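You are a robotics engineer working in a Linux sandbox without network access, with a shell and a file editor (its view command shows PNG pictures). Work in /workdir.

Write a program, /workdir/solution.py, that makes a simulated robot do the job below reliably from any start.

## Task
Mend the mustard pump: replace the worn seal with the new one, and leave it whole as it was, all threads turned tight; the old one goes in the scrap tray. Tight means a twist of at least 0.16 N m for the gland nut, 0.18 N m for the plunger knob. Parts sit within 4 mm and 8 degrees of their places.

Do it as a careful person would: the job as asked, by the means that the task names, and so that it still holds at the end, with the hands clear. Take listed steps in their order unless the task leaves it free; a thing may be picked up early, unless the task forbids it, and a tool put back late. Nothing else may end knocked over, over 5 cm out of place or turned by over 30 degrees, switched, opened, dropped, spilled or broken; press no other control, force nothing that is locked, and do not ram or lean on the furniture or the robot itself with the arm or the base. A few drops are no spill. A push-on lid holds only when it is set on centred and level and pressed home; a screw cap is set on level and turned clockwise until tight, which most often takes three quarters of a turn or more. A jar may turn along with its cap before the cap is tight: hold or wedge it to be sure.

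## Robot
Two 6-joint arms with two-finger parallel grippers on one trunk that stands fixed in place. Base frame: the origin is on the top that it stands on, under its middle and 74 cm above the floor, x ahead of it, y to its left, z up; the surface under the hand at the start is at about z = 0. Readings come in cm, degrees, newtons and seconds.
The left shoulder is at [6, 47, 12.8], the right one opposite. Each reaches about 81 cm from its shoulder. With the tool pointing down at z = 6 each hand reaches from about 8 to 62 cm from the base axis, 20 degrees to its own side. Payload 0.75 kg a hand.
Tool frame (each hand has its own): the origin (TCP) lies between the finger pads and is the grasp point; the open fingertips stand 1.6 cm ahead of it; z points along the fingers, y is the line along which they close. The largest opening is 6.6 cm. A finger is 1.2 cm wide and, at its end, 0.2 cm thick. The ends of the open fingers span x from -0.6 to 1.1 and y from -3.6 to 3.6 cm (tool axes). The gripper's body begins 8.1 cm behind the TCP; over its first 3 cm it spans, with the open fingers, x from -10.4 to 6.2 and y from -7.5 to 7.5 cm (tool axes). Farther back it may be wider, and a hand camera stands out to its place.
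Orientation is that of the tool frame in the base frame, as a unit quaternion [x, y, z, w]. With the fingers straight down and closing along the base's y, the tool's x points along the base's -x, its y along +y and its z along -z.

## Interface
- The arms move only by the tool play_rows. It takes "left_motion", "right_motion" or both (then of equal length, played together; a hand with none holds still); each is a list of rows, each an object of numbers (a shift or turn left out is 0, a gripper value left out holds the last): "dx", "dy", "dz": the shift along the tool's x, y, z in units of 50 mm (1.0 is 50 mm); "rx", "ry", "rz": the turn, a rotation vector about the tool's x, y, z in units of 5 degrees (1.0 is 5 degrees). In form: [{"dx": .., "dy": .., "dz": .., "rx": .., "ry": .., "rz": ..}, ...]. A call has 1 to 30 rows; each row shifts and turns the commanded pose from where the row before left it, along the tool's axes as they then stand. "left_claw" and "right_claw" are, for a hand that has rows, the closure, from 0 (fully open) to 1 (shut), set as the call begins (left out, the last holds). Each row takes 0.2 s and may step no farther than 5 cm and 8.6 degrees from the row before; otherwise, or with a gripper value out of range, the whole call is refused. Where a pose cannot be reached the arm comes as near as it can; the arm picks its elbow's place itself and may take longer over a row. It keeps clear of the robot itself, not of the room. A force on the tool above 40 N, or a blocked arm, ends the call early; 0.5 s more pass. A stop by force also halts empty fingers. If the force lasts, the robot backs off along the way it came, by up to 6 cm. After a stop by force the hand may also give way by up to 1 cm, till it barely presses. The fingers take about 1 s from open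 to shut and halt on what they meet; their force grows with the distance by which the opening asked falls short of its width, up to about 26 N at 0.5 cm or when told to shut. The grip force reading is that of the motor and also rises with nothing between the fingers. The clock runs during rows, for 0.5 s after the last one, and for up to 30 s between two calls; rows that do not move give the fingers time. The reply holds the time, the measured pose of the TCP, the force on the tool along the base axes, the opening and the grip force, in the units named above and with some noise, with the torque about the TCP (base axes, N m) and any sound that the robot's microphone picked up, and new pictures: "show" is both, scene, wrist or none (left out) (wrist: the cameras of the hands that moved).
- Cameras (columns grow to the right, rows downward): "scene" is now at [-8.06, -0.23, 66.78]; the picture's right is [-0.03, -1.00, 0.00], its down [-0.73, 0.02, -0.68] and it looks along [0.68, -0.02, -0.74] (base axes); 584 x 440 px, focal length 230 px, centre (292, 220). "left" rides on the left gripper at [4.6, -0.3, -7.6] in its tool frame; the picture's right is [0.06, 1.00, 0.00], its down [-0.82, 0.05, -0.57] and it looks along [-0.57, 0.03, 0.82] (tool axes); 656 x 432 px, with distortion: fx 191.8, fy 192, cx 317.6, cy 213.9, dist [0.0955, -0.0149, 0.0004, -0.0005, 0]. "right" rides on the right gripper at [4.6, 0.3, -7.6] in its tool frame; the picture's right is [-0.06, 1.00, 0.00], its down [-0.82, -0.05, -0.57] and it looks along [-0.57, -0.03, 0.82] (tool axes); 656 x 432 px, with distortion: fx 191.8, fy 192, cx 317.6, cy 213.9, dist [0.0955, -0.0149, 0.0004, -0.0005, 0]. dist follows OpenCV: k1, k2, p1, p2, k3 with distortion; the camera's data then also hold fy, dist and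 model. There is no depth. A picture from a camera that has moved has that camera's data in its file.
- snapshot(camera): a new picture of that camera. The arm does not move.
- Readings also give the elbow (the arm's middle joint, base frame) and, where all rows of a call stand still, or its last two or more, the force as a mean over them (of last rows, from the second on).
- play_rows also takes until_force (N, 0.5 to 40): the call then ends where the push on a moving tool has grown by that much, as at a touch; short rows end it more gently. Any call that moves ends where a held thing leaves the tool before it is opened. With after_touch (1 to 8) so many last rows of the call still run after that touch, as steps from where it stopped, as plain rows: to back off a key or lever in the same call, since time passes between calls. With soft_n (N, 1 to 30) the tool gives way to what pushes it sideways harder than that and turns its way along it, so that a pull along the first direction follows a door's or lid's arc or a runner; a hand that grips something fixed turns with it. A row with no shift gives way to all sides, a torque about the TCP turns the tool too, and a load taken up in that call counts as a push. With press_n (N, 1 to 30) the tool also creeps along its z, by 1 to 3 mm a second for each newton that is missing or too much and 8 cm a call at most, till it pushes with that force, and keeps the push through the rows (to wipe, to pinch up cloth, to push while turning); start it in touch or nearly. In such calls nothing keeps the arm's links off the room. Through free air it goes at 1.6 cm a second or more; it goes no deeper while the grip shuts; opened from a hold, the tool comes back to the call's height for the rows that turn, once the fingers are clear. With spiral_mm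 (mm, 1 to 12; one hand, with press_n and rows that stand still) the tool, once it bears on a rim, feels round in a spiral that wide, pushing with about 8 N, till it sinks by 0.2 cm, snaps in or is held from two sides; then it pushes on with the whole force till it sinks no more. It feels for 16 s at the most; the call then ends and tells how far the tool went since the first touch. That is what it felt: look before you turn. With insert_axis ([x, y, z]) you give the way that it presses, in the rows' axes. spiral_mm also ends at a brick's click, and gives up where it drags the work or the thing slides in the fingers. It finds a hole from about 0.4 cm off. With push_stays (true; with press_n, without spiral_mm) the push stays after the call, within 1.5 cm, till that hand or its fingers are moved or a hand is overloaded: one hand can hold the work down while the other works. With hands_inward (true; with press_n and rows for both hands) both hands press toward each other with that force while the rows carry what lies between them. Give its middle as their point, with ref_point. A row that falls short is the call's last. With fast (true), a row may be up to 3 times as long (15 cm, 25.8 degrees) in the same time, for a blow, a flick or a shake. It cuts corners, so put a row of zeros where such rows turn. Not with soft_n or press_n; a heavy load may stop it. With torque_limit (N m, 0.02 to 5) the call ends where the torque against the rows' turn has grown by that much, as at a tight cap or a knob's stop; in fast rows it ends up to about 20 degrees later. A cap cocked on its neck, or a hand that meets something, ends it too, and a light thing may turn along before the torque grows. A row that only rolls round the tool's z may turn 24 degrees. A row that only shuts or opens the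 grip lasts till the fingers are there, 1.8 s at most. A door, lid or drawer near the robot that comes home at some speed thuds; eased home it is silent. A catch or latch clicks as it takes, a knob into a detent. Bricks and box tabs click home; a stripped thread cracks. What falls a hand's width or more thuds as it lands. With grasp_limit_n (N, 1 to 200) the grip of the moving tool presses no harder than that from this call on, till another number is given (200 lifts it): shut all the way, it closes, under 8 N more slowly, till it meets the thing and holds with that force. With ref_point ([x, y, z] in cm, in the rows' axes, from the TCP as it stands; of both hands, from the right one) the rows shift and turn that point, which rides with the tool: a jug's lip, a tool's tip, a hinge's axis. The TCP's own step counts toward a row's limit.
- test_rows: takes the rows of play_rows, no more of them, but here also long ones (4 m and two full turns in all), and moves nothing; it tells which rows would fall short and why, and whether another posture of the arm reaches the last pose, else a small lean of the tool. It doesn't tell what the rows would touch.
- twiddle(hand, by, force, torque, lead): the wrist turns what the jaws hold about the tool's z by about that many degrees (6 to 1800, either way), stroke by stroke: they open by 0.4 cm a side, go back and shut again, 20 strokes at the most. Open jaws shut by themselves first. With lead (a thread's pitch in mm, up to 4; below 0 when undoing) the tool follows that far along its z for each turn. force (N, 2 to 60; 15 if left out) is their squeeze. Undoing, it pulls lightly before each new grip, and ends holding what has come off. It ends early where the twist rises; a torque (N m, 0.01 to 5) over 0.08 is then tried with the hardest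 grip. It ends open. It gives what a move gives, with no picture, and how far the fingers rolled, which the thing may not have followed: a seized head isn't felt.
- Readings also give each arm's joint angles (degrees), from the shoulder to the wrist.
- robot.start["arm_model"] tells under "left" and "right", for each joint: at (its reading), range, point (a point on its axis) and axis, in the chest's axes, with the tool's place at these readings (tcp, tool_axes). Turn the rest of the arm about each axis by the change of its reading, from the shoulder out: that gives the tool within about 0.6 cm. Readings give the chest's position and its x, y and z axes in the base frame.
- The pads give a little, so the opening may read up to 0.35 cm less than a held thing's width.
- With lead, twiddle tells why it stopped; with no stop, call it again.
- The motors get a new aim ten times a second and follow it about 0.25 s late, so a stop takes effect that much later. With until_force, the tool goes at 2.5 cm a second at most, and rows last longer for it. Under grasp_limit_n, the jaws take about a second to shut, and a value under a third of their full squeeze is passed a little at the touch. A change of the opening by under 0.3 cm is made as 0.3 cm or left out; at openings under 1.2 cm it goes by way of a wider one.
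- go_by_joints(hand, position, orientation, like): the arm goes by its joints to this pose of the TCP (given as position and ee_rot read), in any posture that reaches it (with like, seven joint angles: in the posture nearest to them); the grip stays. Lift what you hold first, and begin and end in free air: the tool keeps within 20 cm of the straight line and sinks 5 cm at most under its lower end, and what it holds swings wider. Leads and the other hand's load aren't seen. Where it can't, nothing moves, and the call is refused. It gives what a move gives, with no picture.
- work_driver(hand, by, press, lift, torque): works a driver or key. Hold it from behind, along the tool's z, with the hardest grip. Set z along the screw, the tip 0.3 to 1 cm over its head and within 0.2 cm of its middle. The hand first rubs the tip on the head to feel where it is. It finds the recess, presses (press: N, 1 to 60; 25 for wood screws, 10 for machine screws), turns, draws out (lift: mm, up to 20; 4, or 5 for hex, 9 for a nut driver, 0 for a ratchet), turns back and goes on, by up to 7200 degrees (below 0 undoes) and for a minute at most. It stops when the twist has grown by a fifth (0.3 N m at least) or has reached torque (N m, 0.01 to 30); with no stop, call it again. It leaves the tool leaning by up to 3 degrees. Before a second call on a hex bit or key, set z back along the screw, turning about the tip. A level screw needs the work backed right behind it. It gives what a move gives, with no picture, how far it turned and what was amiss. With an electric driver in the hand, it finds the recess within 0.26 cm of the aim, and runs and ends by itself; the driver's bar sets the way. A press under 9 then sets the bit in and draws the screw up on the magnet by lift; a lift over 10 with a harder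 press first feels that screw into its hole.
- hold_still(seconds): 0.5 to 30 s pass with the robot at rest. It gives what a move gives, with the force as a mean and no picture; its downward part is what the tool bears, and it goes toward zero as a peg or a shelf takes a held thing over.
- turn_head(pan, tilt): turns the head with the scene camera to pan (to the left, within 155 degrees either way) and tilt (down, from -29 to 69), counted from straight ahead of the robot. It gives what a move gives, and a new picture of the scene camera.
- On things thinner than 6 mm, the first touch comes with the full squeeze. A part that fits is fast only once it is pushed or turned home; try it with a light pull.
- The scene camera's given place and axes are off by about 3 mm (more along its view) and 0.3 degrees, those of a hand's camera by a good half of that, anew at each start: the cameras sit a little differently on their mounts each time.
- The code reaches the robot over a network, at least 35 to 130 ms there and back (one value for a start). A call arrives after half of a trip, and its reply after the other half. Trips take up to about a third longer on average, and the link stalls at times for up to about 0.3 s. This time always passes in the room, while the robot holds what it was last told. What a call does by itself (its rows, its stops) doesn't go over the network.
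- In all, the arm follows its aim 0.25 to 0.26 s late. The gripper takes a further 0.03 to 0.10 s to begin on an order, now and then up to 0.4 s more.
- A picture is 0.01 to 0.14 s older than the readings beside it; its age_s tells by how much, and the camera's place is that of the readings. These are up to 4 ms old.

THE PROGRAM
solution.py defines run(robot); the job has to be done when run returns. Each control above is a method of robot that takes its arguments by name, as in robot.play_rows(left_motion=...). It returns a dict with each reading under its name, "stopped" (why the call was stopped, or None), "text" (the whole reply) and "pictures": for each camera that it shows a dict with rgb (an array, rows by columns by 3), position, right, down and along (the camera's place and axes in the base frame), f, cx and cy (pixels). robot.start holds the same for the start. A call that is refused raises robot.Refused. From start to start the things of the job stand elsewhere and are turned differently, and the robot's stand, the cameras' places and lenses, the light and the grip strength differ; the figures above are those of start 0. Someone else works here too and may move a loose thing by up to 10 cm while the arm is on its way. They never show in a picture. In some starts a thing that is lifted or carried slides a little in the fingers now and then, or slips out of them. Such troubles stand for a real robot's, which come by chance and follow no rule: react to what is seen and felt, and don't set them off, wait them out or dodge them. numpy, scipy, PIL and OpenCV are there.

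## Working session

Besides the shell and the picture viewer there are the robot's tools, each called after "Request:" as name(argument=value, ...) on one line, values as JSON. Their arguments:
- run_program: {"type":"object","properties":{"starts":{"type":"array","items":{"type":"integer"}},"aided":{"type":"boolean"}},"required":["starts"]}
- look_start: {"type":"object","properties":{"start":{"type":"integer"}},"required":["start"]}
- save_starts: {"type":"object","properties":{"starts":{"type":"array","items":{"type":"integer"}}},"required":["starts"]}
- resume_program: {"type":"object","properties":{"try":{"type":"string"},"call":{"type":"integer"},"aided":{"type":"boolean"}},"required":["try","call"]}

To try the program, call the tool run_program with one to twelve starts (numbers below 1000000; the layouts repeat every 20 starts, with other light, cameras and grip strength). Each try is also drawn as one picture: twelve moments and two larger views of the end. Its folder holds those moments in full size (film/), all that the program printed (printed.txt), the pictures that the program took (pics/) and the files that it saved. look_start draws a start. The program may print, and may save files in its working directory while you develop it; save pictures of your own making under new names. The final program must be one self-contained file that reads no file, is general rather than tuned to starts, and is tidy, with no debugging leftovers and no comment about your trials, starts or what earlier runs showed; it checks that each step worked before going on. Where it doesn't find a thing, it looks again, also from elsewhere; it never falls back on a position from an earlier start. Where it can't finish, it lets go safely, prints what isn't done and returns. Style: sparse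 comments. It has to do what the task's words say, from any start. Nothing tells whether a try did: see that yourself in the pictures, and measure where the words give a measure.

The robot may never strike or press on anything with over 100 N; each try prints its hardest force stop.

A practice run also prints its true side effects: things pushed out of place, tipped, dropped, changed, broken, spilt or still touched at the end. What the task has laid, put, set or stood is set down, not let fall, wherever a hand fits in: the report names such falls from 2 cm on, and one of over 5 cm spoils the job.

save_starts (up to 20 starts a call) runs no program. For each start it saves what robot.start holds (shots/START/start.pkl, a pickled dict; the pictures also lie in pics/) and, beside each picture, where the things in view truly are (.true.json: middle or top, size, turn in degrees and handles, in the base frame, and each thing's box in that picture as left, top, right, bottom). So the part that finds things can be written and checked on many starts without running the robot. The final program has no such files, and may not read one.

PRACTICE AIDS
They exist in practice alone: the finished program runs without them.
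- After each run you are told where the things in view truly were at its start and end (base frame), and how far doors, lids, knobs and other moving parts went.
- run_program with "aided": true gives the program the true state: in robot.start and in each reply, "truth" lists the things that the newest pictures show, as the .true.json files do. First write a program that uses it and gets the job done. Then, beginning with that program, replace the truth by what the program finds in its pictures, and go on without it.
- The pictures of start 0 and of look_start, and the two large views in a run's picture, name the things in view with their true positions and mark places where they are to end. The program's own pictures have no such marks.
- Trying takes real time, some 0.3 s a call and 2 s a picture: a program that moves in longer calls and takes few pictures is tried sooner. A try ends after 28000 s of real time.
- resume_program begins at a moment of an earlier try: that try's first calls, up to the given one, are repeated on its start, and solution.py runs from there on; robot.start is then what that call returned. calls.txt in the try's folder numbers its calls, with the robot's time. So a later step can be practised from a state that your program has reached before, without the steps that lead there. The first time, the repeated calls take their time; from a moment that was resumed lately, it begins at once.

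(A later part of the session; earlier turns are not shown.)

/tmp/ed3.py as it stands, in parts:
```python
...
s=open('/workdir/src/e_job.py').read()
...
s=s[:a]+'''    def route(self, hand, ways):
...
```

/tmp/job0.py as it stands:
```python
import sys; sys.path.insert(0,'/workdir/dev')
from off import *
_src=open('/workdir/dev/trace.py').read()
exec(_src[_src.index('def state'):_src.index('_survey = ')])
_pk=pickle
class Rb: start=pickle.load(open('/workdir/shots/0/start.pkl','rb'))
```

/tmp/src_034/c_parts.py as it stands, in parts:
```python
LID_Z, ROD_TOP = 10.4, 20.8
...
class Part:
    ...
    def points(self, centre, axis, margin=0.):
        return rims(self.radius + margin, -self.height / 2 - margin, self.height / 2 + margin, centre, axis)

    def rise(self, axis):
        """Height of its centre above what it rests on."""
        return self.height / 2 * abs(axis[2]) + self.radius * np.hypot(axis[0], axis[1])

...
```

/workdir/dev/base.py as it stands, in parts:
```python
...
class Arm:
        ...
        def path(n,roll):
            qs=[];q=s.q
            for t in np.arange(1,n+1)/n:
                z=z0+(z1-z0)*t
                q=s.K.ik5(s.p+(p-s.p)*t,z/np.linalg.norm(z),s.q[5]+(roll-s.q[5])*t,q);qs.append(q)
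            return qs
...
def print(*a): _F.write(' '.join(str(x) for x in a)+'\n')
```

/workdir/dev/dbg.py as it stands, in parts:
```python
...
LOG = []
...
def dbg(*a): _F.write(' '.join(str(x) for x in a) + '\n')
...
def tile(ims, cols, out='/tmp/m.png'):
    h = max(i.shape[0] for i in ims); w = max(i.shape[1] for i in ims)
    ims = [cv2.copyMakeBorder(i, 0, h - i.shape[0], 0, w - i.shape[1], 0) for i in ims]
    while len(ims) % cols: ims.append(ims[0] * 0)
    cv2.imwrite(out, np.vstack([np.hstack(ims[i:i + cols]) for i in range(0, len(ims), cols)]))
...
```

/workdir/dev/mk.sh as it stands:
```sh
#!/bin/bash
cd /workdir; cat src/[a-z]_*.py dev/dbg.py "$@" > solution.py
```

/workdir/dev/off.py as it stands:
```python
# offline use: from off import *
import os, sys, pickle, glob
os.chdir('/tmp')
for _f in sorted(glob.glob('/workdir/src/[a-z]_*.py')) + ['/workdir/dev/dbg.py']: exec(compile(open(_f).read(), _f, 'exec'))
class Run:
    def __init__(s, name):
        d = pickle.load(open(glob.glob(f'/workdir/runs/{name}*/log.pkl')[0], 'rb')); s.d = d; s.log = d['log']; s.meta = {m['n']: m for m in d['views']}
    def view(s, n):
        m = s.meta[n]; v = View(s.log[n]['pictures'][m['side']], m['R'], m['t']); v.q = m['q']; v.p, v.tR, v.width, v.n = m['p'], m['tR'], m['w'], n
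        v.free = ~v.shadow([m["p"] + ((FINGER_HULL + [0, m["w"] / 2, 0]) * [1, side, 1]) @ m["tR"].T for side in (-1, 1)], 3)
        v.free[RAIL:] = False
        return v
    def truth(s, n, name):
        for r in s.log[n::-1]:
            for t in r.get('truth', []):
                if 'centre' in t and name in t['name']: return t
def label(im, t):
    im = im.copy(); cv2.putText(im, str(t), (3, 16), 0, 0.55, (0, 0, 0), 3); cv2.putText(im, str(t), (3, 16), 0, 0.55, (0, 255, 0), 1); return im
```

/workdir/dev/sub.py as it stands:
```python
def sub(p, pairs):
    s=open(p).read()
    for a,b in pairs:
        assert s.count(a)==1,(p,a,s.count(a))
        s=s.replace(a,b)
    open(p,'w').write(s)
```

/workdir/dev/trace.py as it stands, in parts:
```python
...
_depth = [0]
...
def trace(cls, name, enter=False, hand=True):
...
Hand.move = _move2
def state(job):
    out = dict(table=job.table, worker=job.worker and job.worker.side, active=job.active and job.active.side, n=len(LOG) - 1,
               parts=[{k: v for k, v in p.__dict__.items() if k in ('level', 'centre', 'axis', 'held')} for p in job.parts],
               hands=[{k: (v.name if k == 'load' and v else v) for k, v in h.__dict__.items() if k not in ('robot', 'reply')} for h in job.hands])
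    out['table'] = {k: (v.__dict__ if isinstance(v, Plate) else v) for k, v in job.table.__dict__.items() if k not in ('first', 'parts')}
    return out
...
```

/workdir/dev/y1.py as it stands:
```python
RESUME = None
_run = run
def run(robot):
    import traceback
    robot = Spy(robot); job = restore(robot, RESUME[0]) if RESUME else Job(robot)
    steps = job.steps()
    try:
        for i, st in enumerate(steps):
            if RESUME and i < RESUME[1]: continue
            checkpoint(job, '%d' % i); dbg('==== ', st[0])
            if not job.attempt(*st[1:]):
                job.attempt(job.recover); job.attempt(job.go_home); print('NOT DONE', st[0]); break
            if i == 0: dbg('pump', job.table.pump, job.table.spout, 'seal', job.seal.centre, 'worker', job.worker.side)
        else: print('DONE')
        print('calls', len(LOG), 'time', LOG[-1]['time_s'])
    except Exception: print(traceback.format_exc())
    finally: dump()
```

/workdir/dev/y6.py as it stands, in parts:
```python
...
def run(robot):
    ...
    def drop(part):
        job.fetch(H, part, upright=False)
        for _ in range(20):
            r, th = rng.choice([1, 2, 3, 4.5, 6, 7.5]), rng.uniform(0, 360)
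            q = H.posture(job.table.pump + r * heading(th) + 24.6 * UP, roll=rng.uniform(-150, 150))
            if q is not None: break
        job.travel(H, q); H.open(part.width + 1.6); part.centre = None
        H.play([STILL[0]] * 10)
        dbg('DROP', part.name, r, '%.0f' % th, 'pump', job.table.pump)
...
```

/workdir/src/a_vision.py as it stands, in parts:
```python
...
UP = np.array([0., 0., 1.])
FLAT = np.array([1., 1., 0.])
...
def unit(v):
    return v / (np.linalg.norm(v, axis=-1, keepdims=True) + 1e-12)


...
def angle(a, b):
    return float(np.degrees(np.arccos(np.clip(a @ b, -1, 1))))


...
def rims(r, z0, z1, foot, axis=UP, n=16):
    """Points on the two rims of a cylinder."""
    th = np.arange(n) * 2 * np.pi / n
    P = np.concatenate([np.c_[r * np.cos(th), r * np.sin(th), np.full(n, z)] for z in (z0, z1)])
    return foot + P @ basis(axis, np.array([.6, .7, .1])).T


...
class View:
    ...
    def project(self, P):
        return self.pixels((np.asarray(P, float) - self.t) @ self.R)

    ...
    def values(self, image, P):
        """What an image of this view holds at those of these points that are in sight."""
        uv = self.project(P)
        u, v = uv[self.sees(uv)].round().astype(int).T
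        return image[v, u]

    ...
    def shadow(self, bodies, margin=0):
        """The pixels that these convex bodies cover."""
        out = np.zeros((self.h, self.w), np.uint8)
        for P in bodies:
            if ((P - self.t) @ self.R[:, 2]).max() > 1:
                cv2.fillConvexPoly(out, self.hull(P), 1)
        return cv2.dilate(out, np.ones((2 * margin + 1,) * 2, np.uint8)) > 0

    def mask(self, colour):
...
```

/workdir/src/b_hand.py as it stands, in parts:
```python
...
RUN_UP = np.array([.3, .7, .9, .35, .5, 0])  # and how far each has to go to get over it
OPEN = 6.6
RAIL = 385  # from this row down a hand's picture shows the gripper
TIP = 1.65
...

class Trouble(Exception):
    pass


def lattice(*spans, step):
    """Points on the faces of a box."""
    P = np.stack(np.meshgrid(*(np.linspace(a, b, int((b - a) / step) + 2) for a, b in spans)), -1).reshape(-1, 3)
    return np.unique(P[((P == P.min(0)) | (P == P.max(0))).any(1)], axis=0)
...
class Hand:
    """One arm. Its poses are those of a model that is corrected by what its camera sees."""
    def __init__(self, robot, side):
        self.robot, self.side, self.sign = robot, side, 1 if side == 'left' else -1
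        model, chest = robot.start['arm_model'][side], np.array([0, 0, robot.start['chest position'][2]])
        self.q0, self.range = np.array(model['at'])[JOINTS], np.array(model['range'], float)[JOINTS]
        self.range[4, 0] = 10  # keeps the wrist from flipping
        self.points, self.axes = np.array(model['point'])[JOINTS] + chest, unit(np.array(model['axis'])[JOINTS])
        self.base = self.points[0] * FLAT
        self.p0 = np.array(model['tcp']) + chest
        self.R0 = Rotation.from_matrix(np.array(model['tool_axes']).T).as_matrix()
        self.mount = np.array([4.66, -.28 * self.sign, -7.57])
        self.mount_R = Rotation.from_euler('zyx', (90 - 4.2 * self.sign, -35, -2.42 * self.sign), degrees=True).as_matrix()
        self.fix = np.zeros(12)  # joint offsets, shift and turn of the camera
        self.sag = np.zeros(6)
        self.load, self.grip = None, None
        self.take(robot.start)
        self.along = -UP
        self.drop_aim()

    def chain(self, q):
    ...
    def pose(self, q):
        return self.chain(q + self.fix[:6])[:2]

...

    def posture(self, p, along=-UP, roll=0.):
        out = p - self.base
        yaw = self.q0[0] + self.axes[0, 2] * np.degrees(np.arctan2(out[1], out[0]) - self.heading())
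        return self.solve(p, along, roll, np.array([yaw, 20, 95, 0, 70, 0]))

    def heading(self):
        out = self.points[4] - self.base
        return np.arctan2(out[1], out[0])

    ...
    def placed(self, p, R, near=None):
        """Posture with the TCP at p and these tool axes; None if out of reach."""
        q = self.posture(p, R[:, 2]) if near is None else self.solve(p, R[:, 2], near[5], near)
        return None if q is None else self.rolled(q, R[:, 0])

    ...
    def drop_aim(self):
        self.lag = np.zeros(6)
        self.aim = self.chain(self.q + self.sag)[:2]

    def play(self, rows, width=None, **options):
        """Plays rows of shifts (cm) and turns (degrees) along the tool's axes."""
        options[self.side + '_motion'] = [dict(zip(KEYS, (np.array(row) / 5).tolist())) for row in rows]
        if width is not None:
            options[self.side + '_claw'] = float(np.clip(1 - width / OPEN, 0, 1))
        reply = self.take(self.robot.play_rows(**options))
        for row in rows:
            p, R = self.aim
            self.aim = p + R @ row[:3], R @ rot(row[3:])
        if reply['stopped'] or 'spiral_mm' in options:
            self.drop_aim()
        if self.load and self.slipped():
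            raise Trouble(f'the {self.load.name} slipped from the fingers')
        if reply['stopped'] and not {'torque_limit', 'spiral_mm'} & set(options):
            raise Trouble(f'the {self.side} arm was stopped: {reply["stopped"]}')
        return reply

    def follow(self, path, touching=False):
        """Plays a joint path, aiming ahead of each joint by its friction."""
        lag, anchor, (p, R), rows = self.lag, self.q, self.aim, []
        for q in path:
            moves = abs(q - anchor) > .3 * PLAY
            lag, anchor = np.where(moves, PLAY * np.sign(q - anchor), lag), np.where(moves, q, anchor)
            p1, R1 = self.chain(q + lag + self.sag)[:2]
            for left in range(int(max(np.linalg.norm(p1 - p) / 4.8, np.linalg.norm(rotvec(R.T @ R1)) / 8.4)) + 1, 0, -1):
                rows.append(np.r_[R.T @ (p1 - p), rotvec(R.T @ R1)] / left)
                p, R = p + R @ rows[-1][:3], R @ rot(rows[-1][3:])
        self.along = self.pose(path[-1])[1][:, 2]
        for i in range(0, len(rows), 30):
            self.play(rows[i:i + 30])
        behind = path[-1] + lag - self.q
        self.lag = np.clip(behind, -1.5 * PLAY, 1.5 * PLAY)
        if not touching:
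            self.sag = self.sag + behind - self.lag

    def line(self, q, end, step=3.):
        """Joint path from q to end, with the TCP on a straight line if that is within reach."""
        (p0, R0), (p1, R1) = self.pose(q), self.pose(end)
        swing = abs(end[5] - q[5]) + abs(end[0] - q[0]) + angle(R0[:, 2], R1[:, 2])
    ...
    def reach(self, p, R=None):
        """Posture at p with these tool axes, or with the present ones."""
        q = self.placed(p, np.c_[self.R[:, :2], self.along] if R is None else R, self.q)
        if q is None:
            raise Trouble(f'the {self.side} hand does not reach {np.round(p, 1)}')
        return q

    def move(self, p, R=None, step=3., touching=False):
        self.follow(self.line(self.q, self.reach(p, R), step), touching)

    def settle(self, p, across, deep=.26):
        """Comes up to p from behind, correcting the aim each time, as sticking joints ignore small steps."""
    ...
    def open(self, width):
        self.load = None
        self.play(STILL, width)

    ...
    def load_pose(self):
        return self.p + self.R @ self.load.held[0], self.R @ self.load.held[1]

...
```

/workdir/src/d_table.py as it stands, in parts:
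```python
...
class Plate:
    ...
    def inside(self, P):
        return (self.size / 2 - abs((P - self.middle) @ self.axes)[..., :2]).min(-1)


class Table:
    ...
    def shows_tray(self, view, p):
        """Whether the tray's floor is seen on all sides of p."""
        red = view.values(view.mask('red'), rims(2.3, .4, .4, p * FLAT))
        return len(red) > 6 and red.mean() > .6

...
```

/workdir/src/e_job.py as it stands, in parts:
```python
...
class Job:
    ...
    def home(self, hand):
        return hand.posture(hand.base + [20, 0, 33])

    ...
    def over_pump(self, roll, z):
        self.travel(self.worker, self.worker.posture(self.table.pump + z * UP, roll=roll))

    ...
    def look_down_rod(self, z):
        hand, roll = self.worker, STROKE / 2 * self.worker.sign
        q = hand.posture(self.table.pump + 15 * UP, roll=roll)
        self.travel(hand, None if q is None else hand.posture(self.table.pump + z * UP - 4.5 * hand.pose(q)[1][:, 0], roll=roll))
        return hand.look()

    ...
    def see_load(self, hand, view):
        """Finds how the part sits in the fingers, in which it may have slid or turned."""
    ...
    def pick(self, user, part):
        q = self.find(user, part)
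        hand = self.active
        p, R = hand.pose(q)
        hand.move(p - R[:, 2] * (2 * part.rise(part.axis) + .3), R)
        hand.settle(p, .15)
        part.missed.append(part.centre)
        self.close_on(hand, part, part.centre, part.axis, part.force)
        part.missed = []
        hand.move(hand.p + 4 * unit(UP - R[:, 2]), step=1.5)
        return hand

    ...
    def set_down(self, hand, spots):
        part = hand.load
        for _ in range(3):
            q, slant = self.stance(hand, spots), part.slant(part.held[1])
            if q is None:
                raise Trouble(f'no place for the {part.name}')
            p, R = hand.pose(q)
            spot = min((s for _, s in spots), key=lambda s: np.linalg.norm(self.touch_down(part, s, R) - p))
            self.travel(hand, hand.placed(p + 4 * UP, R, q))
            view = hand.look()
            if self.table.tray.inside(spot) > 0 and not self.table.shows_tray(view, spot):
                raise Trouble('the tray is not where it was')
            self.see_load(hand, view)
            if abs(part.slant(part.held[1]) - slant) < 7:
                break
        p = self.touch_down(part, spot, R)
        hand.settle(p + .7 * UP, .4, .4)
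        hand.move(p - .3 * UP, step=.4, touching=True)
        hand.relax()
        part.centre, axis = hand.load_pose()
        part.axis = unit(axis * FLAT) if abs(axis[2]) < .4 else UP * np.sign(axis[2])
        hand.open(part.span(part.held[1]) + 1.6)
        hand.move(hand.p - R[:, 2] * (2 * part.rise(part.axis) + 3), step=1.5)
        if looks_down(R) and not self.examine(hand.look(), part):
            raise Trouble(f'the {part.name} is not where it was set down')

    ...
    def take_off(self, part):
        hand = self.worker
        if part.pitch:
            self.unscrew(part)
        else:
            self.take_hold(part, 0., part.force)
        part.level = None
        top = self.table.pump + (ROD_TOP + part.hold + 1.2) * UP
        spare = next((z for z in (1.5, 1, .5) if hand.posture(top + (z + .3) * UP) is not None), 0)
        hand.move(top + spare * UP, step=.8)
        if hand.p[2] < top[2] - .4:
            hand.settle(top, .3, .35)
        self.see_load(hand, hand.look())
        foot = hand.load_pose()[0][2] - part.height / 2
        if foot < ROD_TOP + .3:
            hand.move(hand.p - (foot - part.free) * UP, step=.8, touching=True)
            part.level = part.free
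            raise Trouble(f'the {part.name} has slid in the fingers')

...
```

```bash
cd /workdir && awk '/==== +fitting the new seal/{f=1} /==== +fitting the bush/{f=0} f' runs/035_start44/dbg.txt | cut -c1-230 | head -60; echo; echo ------; awk '/==== +putting the worn/{f=1} /==== +fitting the bush/{f=0} f' runs/035_start62/dbg.txt | cut -c1-230 | head -90
```

```text
====  fitting the new seal
> install (new seal)
 > fetch (left, new seal)
  > pick (left, new seal)
   > find (left, new seal)
     208 t410 open(4.23) ->  p [ 26.13 -47.19  32.85] r -1 w 4.21 Fz -2.8 Tz 0.0
      211 t421 spot_part(view211, [ 17.74 -14.91   0.5 ], 14) -> ([ 17.72 -15.33   0.5 ]) [at [ 17.74 -14.91   0.5 ] [0. 0. 1.]] T[17.8, -15.2, 0.5]/0/-150.0
     211 t421 examine(view211) -> True s1.60 [at [ 17.67 -15.26   0.38] [0. 0. 1.]] T[17.8, -15.2, 0.5]/0/-150.0
    211 t421 hover() -> [ 69.69  10.45 119.72   1.96  49.8  -37.39] [at [ 17.67 -15.26   0.38] [0. 0. 1.]] T[17.8, -15.2, 0.5]/0/-150.0
   214 t427 close_on([ 17.67 -15.26   0.38], [0. 0. 1.], 10) ->  [held [ 0.41 -0.    1.2 ] 0] T[17.7, -15.2, 0.5]/0/-149.0 p [ 17.48 -14.89   1.58] r -38 w 2.45 Fz 5.5 Tz 0.08
  > set_down (right, [20])
   215 t429 stance([20]) -> [  75.82   23.38   99.28    1.84   57.23 -133.2 ] [held [ 0.41 -0.    1.2 ] 0] T[17.7, -15.1, 4.8]/1/-150.0
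   218 t440 see_load(view218) -> 1.00 [held [ 0.3  -0.02  1.47] 0] T[16.6, -5.5, 4.6]/1/-48.0
   220 touch to [16.25 -5.67  1.68] err [ 0.04  0.04 -0.01] Fz 4.7
   222 t445 open(4.23) ->  p [16.32 -5.64  1.67] r -132 w 4.25 Fz -2.0 Tz -0.02
    224 t447 spot_part(view224, [16.58 -5.47  0.2 ], 14) -> ([16.71 -5.4   0.5 ]) [at [16.58 -5.47  0.2 ] [0. 0. 1.]] T[16.8, -5.4, 0.5]/0/-48.0
   224 t447 examine(view224) -> True s1.55 [at [16.67 -5.42  0.41] [0. 0. 1.]] T[16.8, -5.4, 0.5]/0/-48.0
  > pick (left, new seal)
   > find (left, new seal)
      229 t469 spot_part(view229, [16.67 -5.42  0.41], 14) -> ([16.39 -5.53  0.5 ]) [at [16.67 -5.42  0.41] [0. 0. 1.]] T[16.8, -5.4, 0.5]/0/-48.0
     229 t469 examine(view229) -> True s1.72 [at [16.35 -5.56  0.51] [0. 0. 1.]] T[16.8, -5.4, 0.5]/0/-48.0
    229 t469 hover() -> [ 79.56  44.    62.66  -2.77  73.93 -67.09] [at [16.35 -5.56  0.51] [0. 0. 1.]] T[16.8, -5.4, 0.5]/0/-48.0
    235 t481 open(4.18) ->  p [16.19 -5.71  1.92] r -66 w 4.03 Fz 18.6 Tz -0.01
   !! close_on: the fingers closed to 4.03 cm, which is not the new seal
  !! pick: the fingers closed to 4.03 cm, which is not the new seal
 !! fetch: the fingers closed to 4.03 cm, which is not the new seal
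!! install: the fingers closed to 4.03 cm, which is not the new seal
> recover ()
 > survey ()
> install (new seal)
 > fetch (left, new seal)
  > pick (left, new seal)
   > find (left, new seal)
      243 t505 spot_part(view243, [16.35 -5.56  0.51], 14) -> ([16.38 -5.52  0.5 ]) [at [16.35 -5.56  0.51] [0. 0. 1.]] T[16.8, -5.4, 0.5]/0/-48.0
     243 t505 examine(view243) -> True s1.77 [at [16.33 -5.55  0.5 ] [0. 0. 1.]] T[16.8, -5.4, 0.5]/0/-48.0
    243 t505 hover() -> [ 79.58  43.99  62.71  -2.77  73.9  -67.08] [at [16.33 -5.55  0.5 ] [0. 0. 1.]] T[16.8, -5.4, 0.5]/0/-48.0
    248 t516 open(4.25) ->  p [16.26 -6.15  1.98] r -66 w 4.1 Fz 11.4 Tz 0.04
   !! close_on: the fingers closed to 3.17 cm, which is not the new seal
  !! pick: the fingers closed to 3.17 cm, which is not the new seal
 !! fetch: the fingers closed to 3.17 cm, which is not the new seal
!! install: the fingers closed to 3.17 cm, which is not the new seal
> recover ()
 > survey ()
> install (new seal)
 > fetch (left, new seal)
  > pick (left, new seal)
   > find (left, new seal)
      256 t541 spot_part(view256, [16.33 -5.55  0.5 ], 14) -> ([16.37 -5.53  0.5 ]) [at [16.33 -5.55  0.5 ] [0. 0. 1.]] T[16.8, -5.4, 0.5]/0/-48.0
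     256 t541 examine(view256) -> True s1.72 [at [16.35 -5.56  0.52] [0. 0. 1.]] T[16.8, -5.4, 0.5]/0/-48.0
    256 t541 hover() -> [ 79.56  43.99  62.65  -2.77  73.95 -67.1 ] [at [16.35 -5.56  0.52] [0. 0. 1.]] T[16.8, -5.4, 0.5]/0/-48.0
    > survey ()
    259 t552 spot_part(view259, [16.33 -5.55  0.5 ]) -> ([16.75 -5.22  0.5 ]) [at None [0. 0. 1.]] T[16.8, -5.4, 0.5]/0/-48.0
      262 t563 spot_part(view262, [16.75 -5.22  0.5 ], 14) -> ([16.39 -5.54  0.5 ]) [at [16.75 -5.22  0.5 ] [0. 0. 1.]] T[16.8, -5.4, 0.5]/0/-48.0
     262 t563 examine(view262) -> True s1.73 [at [16.36 -5.57  0.53] [0. 0. 1.]] T[16.8, -5.4, 0.5]/0/-48.0
    262 t563 hover() -> [ 79.55  44.01  62.6   -2.77  73.98 -67.1 ] [at [16.36 -5.57  0.53] [0. 0. 1.]] T[16.8, -5.4, 0.5]/0/-48.0
     265 t576 see_pump(view265) -> Fit([29.14  1.87 -0.07] tilt [0. 0.] lv [10.4] share [0.94])
    265 t576 on_rod() -> False [at None [0. 0. 1.]] T[16.8, -5.4, 0.5]/0/-48.0
    272 t599 spot_part(view268, [16.33 -5.55  0.5 ]) -> ([15.9  -4.94  0.5 ]) [at None [0. 0. 1.]] T[16.8, -5.4, 0.5]/0/-48.0
      275 t610 spot_part(view275, [15.9  -4.94  0.5 ], 14) -> ([16.4  -5.55  0.5 ]) [at [15.9  -4.94  0.5 ] [0. 0. 1.]] T[16.8, -5.4, 0.5]/0/-48.0
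     275 t610 examine(view275) -> True s1.74 [at [16.37 -5.54  0.56] [0. 0. 1.]] T[16.8, -5.4, 0.5]/0/-48.0

------
====  putting the worn seal in the tray
> scrap (worn seal)
 > take_off (worn seal)
  200 t404 see_pump(view200) -> Fit([29.22  1.97  0.01] tilt [ 0.02 -0.01] lv [10.4] share [0.94]) [lv 12.70] T[29.5, 2.0, 13.2]/0/-90.0
  202 t406 see_pump(view202) -> Fit([29.26  1.91  0.04] tilt [-0.03  0.14] lv [10.4] share [0.78]) [lv 12.70] T[29.5, 2.0, 13.2]/0/-90.0
  207 t414 close_on([29.25  1.94 13.2 ], [0. 0. 1.], 10) ->  [held [-0.01 -0.    1.66] 0] T[29.5, 2.1, 13.2]/0/-91.0 p [29.28  1.95 14.86] r -0 w 2.64 Fz 1.3 Tz 0.07
  209 t418 see_load(view209) -> 1.00 [held [-0.12  0.03  1.69] 0] T[29.6, 1.9, 23.8]/0/-91.0
 > set_down (left, ((0, [26.54 29.4   0.4 ])))
  209 t418 stance(((0, [26.54 29.4   0.4 ]))) -> [ 41.01  -1.53 134.3   -1.72  47.14  39.82] [held [-0.12  0.03  1.69] 0] T[29.6, 1.9, 23.8]/0/-91.0
 !! set_down: the tray is not where it was
!! scrap: the tray is not where it was
> recover ()
 > survey ()
 > set_down (left, [20])
  215 t433 stance([20]) -> [33.04 35.64 77.14 -1.72 67.14 31.86] [held [-0.12  0.03  1.69] 0] T[25.7, 47.6, 31.6]/2/-28.0
  217 t441 see_load(view217) -> 0.93 [held [-0.08  0.03  1.61] 0] T[47.7, 19.7, 4.2]/0/-30.0
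  219 touch to [47.92 19.97  1.82] err [-0.31 -0.16  0.14] Fz 7.1
  221 t446 open(4.23) ->  p [47.92 19.74  2.46] r 30 w 4.24 Fz -0.2 Tz 0.03
   223 t448 spot_part(view223, [47.93 19.8   0.75], 14) -> () [at [47.93 19.8   0.75] [0. 0. 1.]] T[48.1, 20.1, 0.5]/0/-30.0
  223 t448 examine(view223) -> True s1.44 [at [47.92 19.76  0.54] [0. 0. 1.]] T[48.1, 20.1, 0.5]/0/-30.0
> scrap (worn seal)
 > find (left, worn seal)
    225 t455 spot_part(view225, [47.92 19.76  0.54], 14) -> () [at [47.92 19.76  0.54] [0. 0. 1.]] T[48.1, 20.1, 0.5]/0/-30.0
   225 t455 examine(view225) -> True s1.39 [at [47.91 19.76  0.55] [0. 0. 1.]] T[48.1, 20.1, 0.5]/0/-30.0
  225 t455 hover() -> [33.05 36.57 75.95 -1.72 67.4  31.86] [at [47.91 19.76  0.55] [0. 0. 1.]] T[48.1, 20.1, 0.5]/0/-30.0
 > fetch (left, worn seal)
  > pick (left, worn seal)
   > find (left, worn seal)
      228 t465 spot_part(view228, [47.91 19.76  0.55], 14) -> () [at [47.91 19.76  0.55] [0. 0. 1.]] T[48.1, 20.1, 0.5]/0/-30.0
     228 t465 examine(view228) -> True s1.48 [at [47.91 19.78  0.58] [0. 0. 1.]] T[48.1, 20.1, 0.5]/0/-30.0
    228 t465 hover() -> [33.03 36.53 75.96 -1.72 67.43 31.84] [at [47.91 19.78  0.58] [0. 0. 1.]] T[48.1, 20.1, 0.5]/0/-30.0
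   234 t477 close_on([47.91 19.78  0.58], [0. 0. 1.], 10) ->  [held [0.33 0.   1.32] 0] T[48.1, 20.0, 0.5]/0/-30.0 p [48.25 19.71  1.91] r 32 w 2.5 Fz 5.8 Tz 0.01
 > set_down (left, ((0, [26.54 29.4   0.4 ])))
  235 t478 stance(((0, [26.54 29.4   0.4 ]))) -> [ 40.35  -0.42 133.91  -1.72  46.42  39.16] [held [0.33 0.   1.32] 0] T[48.2, 20.1, 4.6]/0/-30.0
  237 t483 see_load(view237) -> 1.00 [held [0.28 0.05 1.61] 0] T[26.7, 29.3, 5.1]/0/-31.0
  239 touch to [26.82 29.35  2.21] err [-0.14 -0.03  0.01] Fz 7.8
  241 t489 open(4.23) ->  p [26.7  29.38  2.24] r 40 w 4.25 Fz -2.7 Tz -0.1
   243 t491 spot_part(view243, [26.4  29.45  0.62], 14) -> () [at [26.4  29.45  0.62] [0. 0. 1.]] T[26.5, 29.6, 0.9]/0/-31.0
  243 t491 examine(view243) -> True s1.48 [at [26.31 29.45  0.9 ] [0. 0. 1.]] T[26.5, 29.6, 0.9]/0/-31.0
== checkpoint 6 call 244
====  fitting the new seal
> install (new seal)
 > fetch (left, new seal)
  > pick (left, new seal)
   > find (left, new seal)
     245 t497 open(4.23) ->  p [ 26.35 -46.91  33.08] r -0 w 4.2 Fz -2.4 Tz 0.03
      248 t507 spot_part(view248, [ 34.36 -11.64   0.5 ], 14) -> ([ 34.06 -11.76   0.5 ]) [at [ 34.36 -11.64   0.5 ] [0. 0. 1.]] T[34.2, -11.4, 0.5]/0/93.0
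     248 t507 examine(view248) -> True s1.81 [at [ 34.12 -11.82   0.36] [0. 0. 1.]] T[34.2, -11.4, 0.5]/0/93.0
    248 t507 hover() -> [50.81 27.06 92.66  2.61 58.86 86.  ] [at [ 34.12 -11.82   0.36] [0. 0. 1.]] T[34.2, -11.4, 0.5]/0/93.0
   252 t515 close_on([ 34.12 -11.82   0.36], [0. 0. 1.], 10) ->  [held [ 0.3  -0.    1.22] 0] T[34.3, -11.2, 0.5]/0/94.0 p [ 34.52 -11.79   1.58] r 87 w 2.51 Fz 8.9 Tz 0.0
  > set_down (right, [20])
   253 t517 stance([20]) -> [  75.93   23.16   99.47    2.59   55.95 -134.87] [held [ 0.3  -0.    1.22] 0] T[34.1, -11.3, 4.2]/1/94.0
   256 t536 see_load(view256) -> 1.00 [held [ 0.2  -0.04  1.44] 0] T[16.3, -5.7, 4.1]/1/-18.0
   259 touch to [16.35 -5.63  1.64] err [ 0.04 -0.04  0.  ] Fz 6.4
   261 t542 open(4.23) ->  p [16.39 -5.76  1.66] r -135 w 4.2 Fz -2.1 Tz -0.03
    263 t545 spot_part(view263, [16.53 -5.64  0.21], 14) -> ([16.7  -5.54  0.5 ]) [at [16.53 -5.64  0.21] [0. 0. 1.]] T[16.6, -5.5, 0.5]/0/-19.0
   263 t545 examine(view263) -> True s1.65 [at [16.67 -5.57  0.42] [0. 0. 1.]] T[16.6, -5.5, 0.5]/0/-19.0
  > pick (left, new seal)
   > find (left, new seal)
      268 t565 spot_part(view268, [16.67 -5.57  0.42], 14) -> ([16.21 -5.67  0.5 ]) [at [16.67 -5.57  0.42] [0. 0. 1.]] T[16.6, -5.5, 0.5]/0/-19.0
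     268 t565 examine(view268) -> True s1.75 [at [16.23 -5.68  0.59] [0. 0. 1.]] T[16.6, -5.5, 0.5]/0/-19.0
    268 t565 hover() -> [ 79.51  43.93  62.31  -1.72  73.67 -65.68] [at [16.23 -5.68  0.59] [0. 0. 1.]] T[16.6, -5.5, 0.5]/0/-19.0
    276 t580 open(4.27) ->  p [16.29 -6.08  2.05] r -66 w 4.21 Fz 16.1 Tz -0.01
   !! close_on: the fingers closed to 3.5 cm, which is not the new seal
  !! pick: the fingers closed to 3.5 cm, which is not the new seal
 !! fetch: the fingers closed to 3.5 cm, which is not the new seal
!! install: the fingers closed to 3.5 cm, which is not the new seal
> recover ()
 > survey ()
> install (new seal)
 > fetch (left, new seal)
  > pick (left, new seal)
   > find (left, new seal)
      284 t604 spot_part(view284, [16.23 -5.68  0.59], 14) -> ([16.24 -5.64  0.5 ]) [at [16.23 -5.68  0.59] [0. 0. 1.]] T[16.6, -5.5, 0.5]/0/-19.0
     284 t604 examine(view284) -> True s1.76 [at [16.23 -5.66  0.55] [0. 0. 1.]] T[16.6, -5.5, 0.5]/0/-19.0
    284 t604 hover() -> [ 79.5   43.91  62.42  -1.72  73.59 -65.68] [at [16.23 -5.66  0.55] [0. 0. 1.]] T[16.6, -5.5, 0.5]/0/-19.0
    288 t615 open(4.35) ->  p [15.92 -5.8   2.03] r -66 w 4.35 Fz -0.2 Tz -0.02
   !! close_on: the fingers closed to 3.94 cm, which is not the new seal
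  !! pick: the fingers closed to 3.94 cm, which is not the new seal
 !! fetch: the fingers closed to 3.94 cm, which is not the new seal
!! install: the fingers closed to 3.94 cm, which is not the new seal
> recover ()
 > survey ()
> install (new seal)
 > fetch (left, new seal)
  > pick (left, new seal)
   > find (left, new seal)
      296 t639 spot_part(view296, [16.23 -5.66  0.55], 14) -> ([16.23 -5.61  0.5 ]) [at [16.23 -5.66  0.55] [0. 0. 1.]] T[16.6, -5.4, 0.5]/0/-19.0
     296 t639 examine(view296) -> True s1.77 [at [16.23 -5.63  0.57] [0. 0. 1.]] T[16.6, -5.4, 0.5]/0/-19.0
    296 t639 hover() -> [ 79.5   43.84  62.52  -1.72  73.55 -65.68] [at [16.23 -5.63  0.57] [0. 0. 1.]] T[16.6, -5.4, 0.5]/0/-19.0
```

```bash
cd /workdir && cat > /tmp/h7.py <<'E'
exec(open('/tmp/job0.py').read())
r=Run('035_start62')
print([n for n in r.meta if 205<n<245])
ims=[]
for n in [n for n in r.meta if n in (210,211,212,237,243)]:
    v=r.view(n); p=np.array([26.54,29.4,0]); P=rims(2.3,.4,.4,p)
    red=v.values(v.mask('red'),P); print(n,len(red),red.mean(), v.p)
    im=v.rgb.astype(np.uint8)[...,::-1].copy()
    for u,w in v.project(P).astype(int): cv2.circle(im,(u,w),1,(0,255,0),-1)
    ims+= [label(im,n), np.repeat(v.mask('red')[...,None],3,2).astype(np.uint8)*255]
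tile(ims,2)
E
python /tmp/h7.py; for s in 74 76; do awk '/==== +putting the worn/{f=1} /==== +fitting the new/{f=0} f' runs/035_start$s/dbg.txt | cut -c1-200 | tail -8;  awk '/==== +the final/{f=1} f' runs/035_start$s/dbg.txt | cut -c1-200; done
```

```text
[209, 211, 217, 223, 225, 226, 228, 237, 243, 244]
211 24 0.5 [25.11 30.23  5.7 ]
237 28 0.8571428571428571 [26.9  29.16  6.44]
243 32 1.0 [26.86 29.4   6.68]
 > set_down (left, ((0, [26.59 34.33  0.4 ])))
  202 t390 stance(((0, [26.59 34.33  0.4 ]))) -> [ 32.61  -6.67 140.25  -2.39  46.41  33.37] [held [-0.28  0.01  1.86] 0] T[29.6, 7.0, 23.6]/0/-90.0
  204 t396 see_load(view204) -> 1.00 [held [-0.2   0.01  1.72] 0] T[26.4, 34.2, 5.1]/1/-28.0
  206 touch to [26.39 34.32  2.32] err [0.08 0.06 0.14] Fz 12.7
  208 t401 open(4.23) ->  p [26.41 34.5   2.45] r 34 w 4.24 Fz -1.0 Tz -0.04
   210 t403 spot_part(view210, [26.6  34.5   0.73], 14) -> () [at [26.6  34.5   0.73] [0. 0. 1.]] T[26.7, 34.5, 0.9]/0/-28.0
  210 t403 examine(view210) -> True s1.46 [at [26.47 34.46  0.93] [0. 0. 1.]] T[26.7, 34.5, 0.9]/0/-28.0
== checkpoint 6 call 211
====  the final check
> inspect ()
 > scrap (worn seal)
  > find (left, worn seal)
    466 t935 open(4.23) ->  p [22.28 28.83 27.22] r -24 w 4.19 Fz 2.7 Tz 0.0
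     468 t939 spot_part(view468, [26.47 34.46  0.93], 14) -> () [at [26.47 34.46  0.93] [0. 0. 1.]] T[25.9, 38.8, 0.9]/0/-27.0
    468 t939 examine(view468) -> False s0.00 [at [26.47 34.46  0.93] [0. 0. 1.]] T[25.9, 38.8, 0.9]/0/-27.0
   468 t939 hover() ->  [at [26.47 34.46  0.93] [0. 0. 1.]] T[25.9, 38.8, 0.9]/0/-27.0
   > survey ()
   470 t947 spot_part(view470, [26.47 34.46  0.93]) -> () [at None [0. 0. 1.]] T[25.9, 38.8, 0.9]/0/-27.0
    473 t956 see_pump(view473) -> Fit([29.26  6.96 -0.07] tilt [-0.1   0.03] lv [10.4  11.48 19.29] share [0.87 0.   0.97])
   473 t956 on_rod() -> False [at None [0. 0. 1.]] T[25.9, 38.8, 0.9]/0/-27.0
   480 t980 spot_part(view476, [26.47 34.46  0.93]) -> ([25.14 40.    0.5 ]) [at None [0. 0. 1.]] T[25.9, 38.8, 0.9]/0/-27.0
     482 t990 spot_part(view482, [25.14 40.    0.5 ], 14) -> ([25.64 38.74  0.5 ]) [at [25.14 40.    0.5 ] [0. 0. 1.]] T[25.9, 38.8, 0.9]/0/-27.0
    482 t990 examine(view482) -> True s1.41 [at [25.68 38.71  0.95] [0. 0. 1.]] T[25.9, 38.8, 0.9]/0/-27.0
     484 t999 spot_part(view484, [25.68 38.71  0.95], 14) -> ([25.43 38.71  0.5 ]) [at [25.68 38.71  0.95] [0. 0. 1.]] T[25.9, 38.8, 0.9]/0/-27.0
    484 t999 examine(view484) -> True s1.42 [at [25.63 38.71  0.93] [0. 0. 1.]] T[25.9, 38.8, 0.9]/0/-27.0
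   484 t999 hover() -> [ 24.28 -10.47 145.38  -2.39  45.09 -64.96] [at [25.63 38.71  0.93] [0. 0. 1.]] T[25.9, 38.8, 0.9]/0/-27.0
 > set_down (left, ((0, [21.75 30.4   0.4 ])))
  197 t388 stance(((0, [21.75 30.4   0.4 ]))) -> [ 48.76  -8.39 142.61  -3.11  44.39  45.21] [held [-0.28  0.01  1.61] 0] T[24.5, 1.9, 23.9]/0/-90.0
  199 t395 see_load(view199) -> 1.00 [held [-0.19  0.01  1.43] 0] T[21.7, 30.1, 5.2]/1/-23.0
  201 touch to [21.57 30.39  2.04] err [-0.04  0.    0.16] Fz 14.5
  203 t400 open(4.23) ->  p [21.56 30.38  2.28] r 45 w 4.2 Fz -3.0 Tz 0.09
   205 t402 spot_part(view205, [21.72 30.37  0.79], 14) -> () [at [21.72 30.37  0.79] [0. 0. 1.]] T[22.1, 30.2, 0.9]/0/-22.0
  205 t402 examine(view205) -> True s1.48 [at [21.69 30.4   0.88] [0. 0. 1.]] T[22.1, 30.2, 0.9]/0/-22.0
== checkpoint 6 call 206
====  the final check
> inspect ()
 > scrap (worn seal)
  > find (left, worn seal)
    470 t915 open(4.23) ->  p [17.13 24.42 25.96] r -12 w 4.2 Fz 1.2 Tz -0.06
     472 t919 spot_part(view472, [21.69 30.4   0.88], 14) -> () [at [21.69 30.4   0.88] [0. 0. 1.]] T[19.0, 34.5, 0.9]/0/-24.0
    472 t919 examine(view472) -> False s0.00 [at [21.69 30.4   0.88] [0. 0. 1.]] T[19.0, 34.5, 0.9]/0/-24.0
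   472 t919 hover() ->  [at [21.69 30.4   0.88] [0. 0. 1.]] T[19.0, 34.5, 0.9]/0/-24.0
   > survey ()
   474 t928 spot_part(view474, [21.69 30.4   0.88]) -> () [at None [0. 0. 1.]] T[19.0, 34.5, 0.9]/0/-24.0
    477 t938 see_pump(view477) -> Fit([24.35  2.28 -0.05] tilt [ 0.01 -0.  ] lv [10.4  11.52 19.32] share [0.9  0.   0.97])
   477 t938 on_rod() -> False [at None [0. 0. 1.]] T[19.0, 34.5, 0.9]/0/-24.0
   484 t961 spot_part(view480, [21.69 30.4   0.88]) -> ([17.68 36.02  0.5 ]) [at None [0. 0. 1.]] T[19.0, 34.5, 0.9]/0/-24.0
     487 t974 spot_part(view487, [17.68 36.02  0.5 ], 14) -> ([18.6  35.36  0.5 ]) [at [17.68 36.02  0.5 ] [0. 0. 1.]] T[19.0, 34.5, 0.9]/0/-24.0
    487 t974 examine(view487) -> True s1.33 [at [18.62 34.74  0.92] [0. 0. 1.]] T[19.0, 34.5, 0.9]/0/-24.0
     489 t987 spot_part(view489, [18.62 34.74  0.92], 14) -> ([18.41 34.69  0.5 ]) [at [18.62 34.74  0.92] [0. 0. 1.]] T[19.0, 34.5, 0.9]/0/-24.0
    489 t987 examine(view489) -> True s1.45 [at [18.45 34.68  0.9 ] [0. 0. 1.]] T[19.0, 34.5, 0.9]/0/-24.0
   489 t987 hover() -> [ 45.73 -17.77 151.94  -3.11  44.45  42.19] [at [18.45 34.68  0.9 ] [0. 0. 1.]] T[19.0, 34.5, 0.9]/0/-24.0
```

View /tmp/m.png

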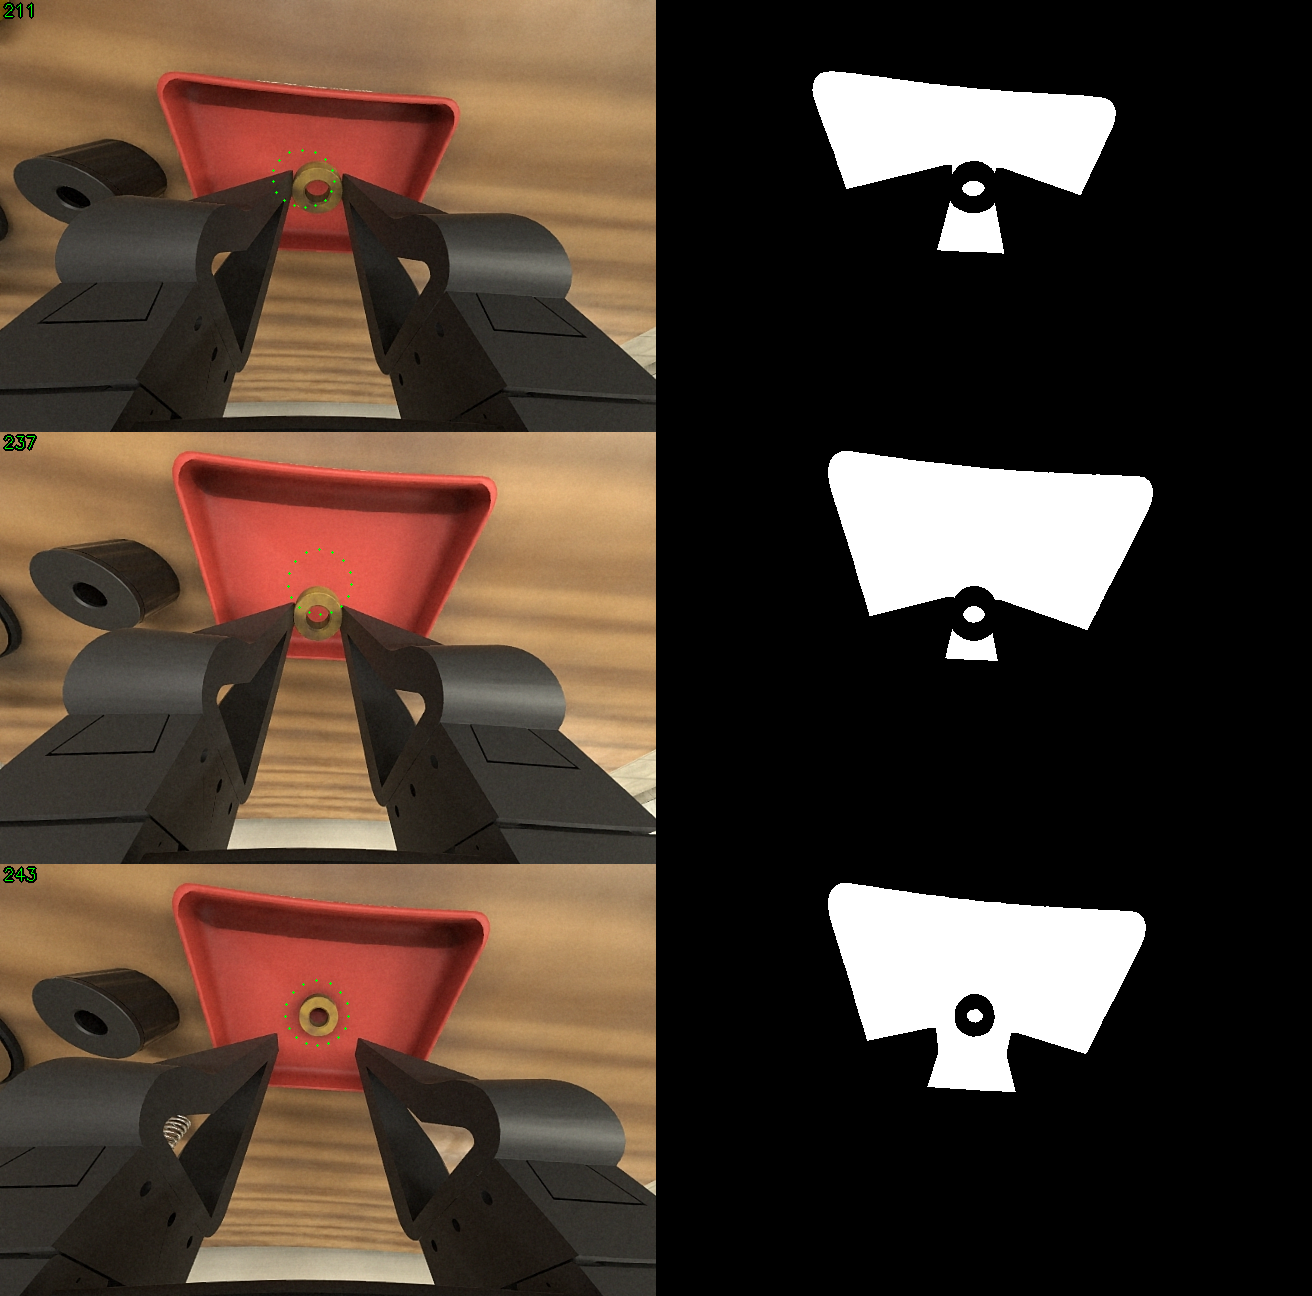

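```bash
cd /workdir && python - <<'E'
import sys; sys.path.insert(0,'dev')
from sub import sub
sub('src/b_hand.py',[
("""class Trouble(Exception):
    pass
""","""class Trouble(Exception):
    pass


class FellShort(Trouble):
    pass
"""),
("OPEN = 6.6\n","GIVE = 7  # by so much the upright tool may lean to reach high\nOPEN = 6.6\n"),
("        self.range[4, 0] = 10  # keeps the wrist from flipping\n","        self.range[[2, 4], 0] = 25, 10  # keeps the elbow bent and the wrist from flipping\n"),
("""    def posture(self, p, along=-UP, roll=0.):""","""    def posture(self, p, along, roll=0.):"""),
("""    def heading(self):""","""    def upright(self, p, roll=0.):
        \"\"\"Posture with the fingers down, or at the edge of its reach leaning outward a little.\"\"\"
        for lean in np.radians(range(GIVE)):
            q = self.posture(p, unit(lean * unit((p - self.base) * FLAT) - UP), roll)
            if q is not None:
                return q

    def heading(self):"""),
("""        if reply['stopped'] or 'spiral_mm' in options:
            self.drop_aim()
""","""        short = 'out of reach' in reply['text'] or np.linalg.norm(self.aim[0] - self.chain(self.q + self.sag)[0]) > 5
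        if reply['stopped'] or short or 'spiral_mm' in options:
            self.drop_aim()
"""),
("""            raise Trouble(f'the {self.side} arm was stopped: {reply["stopped"]}')
""","""            raise Trouble(f'the {self.side} arm was stopped: {reply["stopped"]}')
        if short and 'spiral_mm' not in options:
            raise FellShort(f'the {self.side} hand did not get where it was sent')
"""),
("""        self.along = self.pose(path[-1])[1][:, 2]
        for i in range(0, len(rows), 30):
            self.play(rows[i:i + 30])
""","""        along = self.pose(path[-1])[1][:, 2]
        self.along = along if angle(along, -UP) > GIVE else -UP
        try:
            for i in range(0, len(rows), 30):
                self.play(rows[i:i + 30])
        except FellShort:
            i = np.linalg.norm(np.array(path) - self.q, axis=1).argmin()
            if np.linalg.norm(self.pose(path[i])[0] - self.p) > 2.5:
                raise
            return self.follow(path[i + 1:], touching) if path[i + 1:] else None
"""),
("""        q = self.placed(p, np.c_[self.R[:, :2], self.along] if R is None else R, self.q)
        if q is None:
""","""        R = np.c_[self.R[:, :2], self.along] if R is None else R
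        q = self.placed(p, R, self.q)
        if q is None and angle(R[:, 2], -UP) < GIVE:
            q = self.upright(p, self.q[5])
        if q is None:
"""),
])
sub('src/e_job.py',[
("hand.posture(hand.base + [20, 0, 33])","hand.upright(hand.base + [20, 0, 33])"),
("self.worker.posture(self.table.pump + z * UP, roll=roll)","self.worker.upright(self.table.pump + z * UP, roll)"),
("q = hand.posture(self.table.pump + 15 * UP, roll=roll)","q = hand.upright(self.table.pump + 15 * UP, roll)"),
("hand.posture(self.table.pump + z * UP - 4.5 * hand.pose(q)[1][:, 0], roll=roll)","hand.upright(self.table.pump + z * UP - 4.5 * hand.pose(q)[1][:, 0], roll)"),
("""        top = self.table.pump + (ROD_TOP + part.hold + 1.2) * UP
        spare = next((z for z in (1.5, 1, .5) if hand.posture(top + (z + .3) * UP) is not None), 0)
        hand.move(top + spare * UP, step=.8)
        if hand.p[2] < top[2] - .4:
            hand.settle(top, .3, .35)
""","""        hand.move(self.table.pump + (ROD_TOP + part.hold + 2.4) * UP, step=.8)
"""),
("""        hand.move(p - R[:, 2] * (2 * part.rise(part.axis) + .3), R)
        hand.settle(p, .15)
""","""        hand.move(p - R[:, 2] * (2 * part.rise(part.axis) + .6), R)
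        hand.settle(p - .5 * R[:, 2], .15)
        hand.move(p, step=.3, touching=True)
"""),
("""            if self.table.tray.inside(spot) > 0 and not self.table.shows_tray(view, spot):
                raise Trouble('the tray is not where it was')
            self.see_load(hand, view)
""","""            self.see_load(hand, view)
            view.free &= ~view.shadow([part.points(*hand.load_pose(), .2)])
            if self.table.tray.inside(spot) > 0 and not self.table.shows_tray(view, spot):
                raise Trouble('the tray is not where it was')
"""),
])
sub('dev/y6.py',[("H.posture(job.table.pump + r * heading(th) + 24.6 * UP, roll=rng","H.upright(job.table.pump + r * heading(th) + 24.6 * UP, roll=rng")])
sub('dev/trace.py',[("def state(job):","""_follow = Hand.follow
def _follow2(s, path, touching=False):
    _follow(s, path, touching)
    e = s.p - s.pose(path[-1])[0]
    if np.linalg.norm(e) > 1.2 and not touching: dbg(' ' * _depth[0] + '%d ASTRAY %s at %s sag %s elbow %.0f' % (len(LOG) - 1, e, s.p, s.sag, s.q[2]))
Hand.follow = _follow2
def state(job):""")])
E
grep -n "posture(" src/*.py; grep -n "inside(spot)" -B8 -A6 src/e_job.py | head -40
```

```text
src/b_hand.py:86:    def posture(self, p, along, roll=0.):
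src/b_hand.py:94:            q = self.posture(p, unit(lean * unit((p - self.base) * FLAT) - UP), roll)
src/b_hand.py:110:        q = self.posture(p, R[:, 2]) if near is None else self.solve(p, R[:, 2], near[5], near)
src/e_job.py:87:                q = hand.posture(p * FLAT + z * UP + back * unit(hand.base - p * FLAT), along if z < 15 else -UP, roll)
430-            if q is None:
431-                raise Trouble(f'no place for the {part.name}')
432-            p, R = hand.pose(q)
433-            spot = min((s for _, s in spots), key=lambda s: np.linalg.norm(self.touch_down(part, s, R) - p))
434-            self.travel(hand, hand.placed(p + 4 * UP, R, q))
435-            view = hand.look()
436-            self.see_load(hand, view)
437-            view.free &= ~view.shadow([part.points(*hand.load_pose(), .2)])
438:            if self.table.tray.inside(spot) > 0 and not self.table.shows_tray(view, spot):
439-                raise Trouble('the tray is not where it was')
440-            if abs(part.slant(part.held[1]) - slant) < 7:
441-                break
442-        p = self.touch_down(part, spot, R)
443-        hand.settle(p + .7 * UP, .4, .4)
444-        hand.move(p - .3 * UP, step=.4, touching=True)
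```

```bash
cd /workdir && cat > /tmp/res.py <<'E'
RESUME = ('/workdir/runs/035_start69/cp_7.pkl', 7)
_steps = Job.steps
Job.steps = lambda s: _steps(s)[:9]
E
dev/mk.sh dev/trace.py dev/y1.py /tmp/res.py && python -c "import solution" && rm -f dbg.txt
```

```text
(no output)
```

Request:
resume_program(try="035_start69", call=254, aided=true)

```text
start 69: the program ran to its end; ended at 762 s after 119 calls; force stops 0; side effects: none; picture: runs/036_start69/film.png
truly, at the start (base frame, cm): new seal middle [42.6, -33.5, 0.5], turned 122.0 degrees; return spring middle [29.5, -8.0, 17.3], turned -90.0 degrees; gland nut middle [29.5, -8.0, 13.4], turned -90.0 degrees; plunger knob middle [29.5, -8.0, 20.4], turned -90.0 degrees; scrap tray top [26.5, 20.0, 0.4], turned -90.0 degrees; mustard pump middle [27.3, -8.0, 10.4], turned -90.0 degrees; peg board middle [26.5, -32.0, 0.8], turned -90.0 degrees; scrap tray middle [26.5, 20.0, 1.3], turned -90.0 degrees; leaflet middle [62.3, -37.0, 13.3], turned -83.0 degrees
truly, at the end (base frame, cm): return spring middle [36.7, -23.7, 2.0], turned -89.0 degrees; gland nut middle [29.5, -8.0, 13.4], turned -65.0 degrees; plunger knob middle [21.6, -22.3, 1.1], turned -65.0 degrees; worn seal middle [26.5, 20.1, 0.9], turned -166.0 degrees; scrap tray top [26.5, 20.0, 0.4], turned -90.0 degrees; mustard pump middle [27.3, -8.0, 10.4], turned -90.0 degrees; peg board middle [26.5, -32.0, 0.8], turned -90.0 degrees; scrap tray middle [26.5, 20.0, 1.3], turned -90.0 degrees
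DONE
calls 120 time 762.3
```

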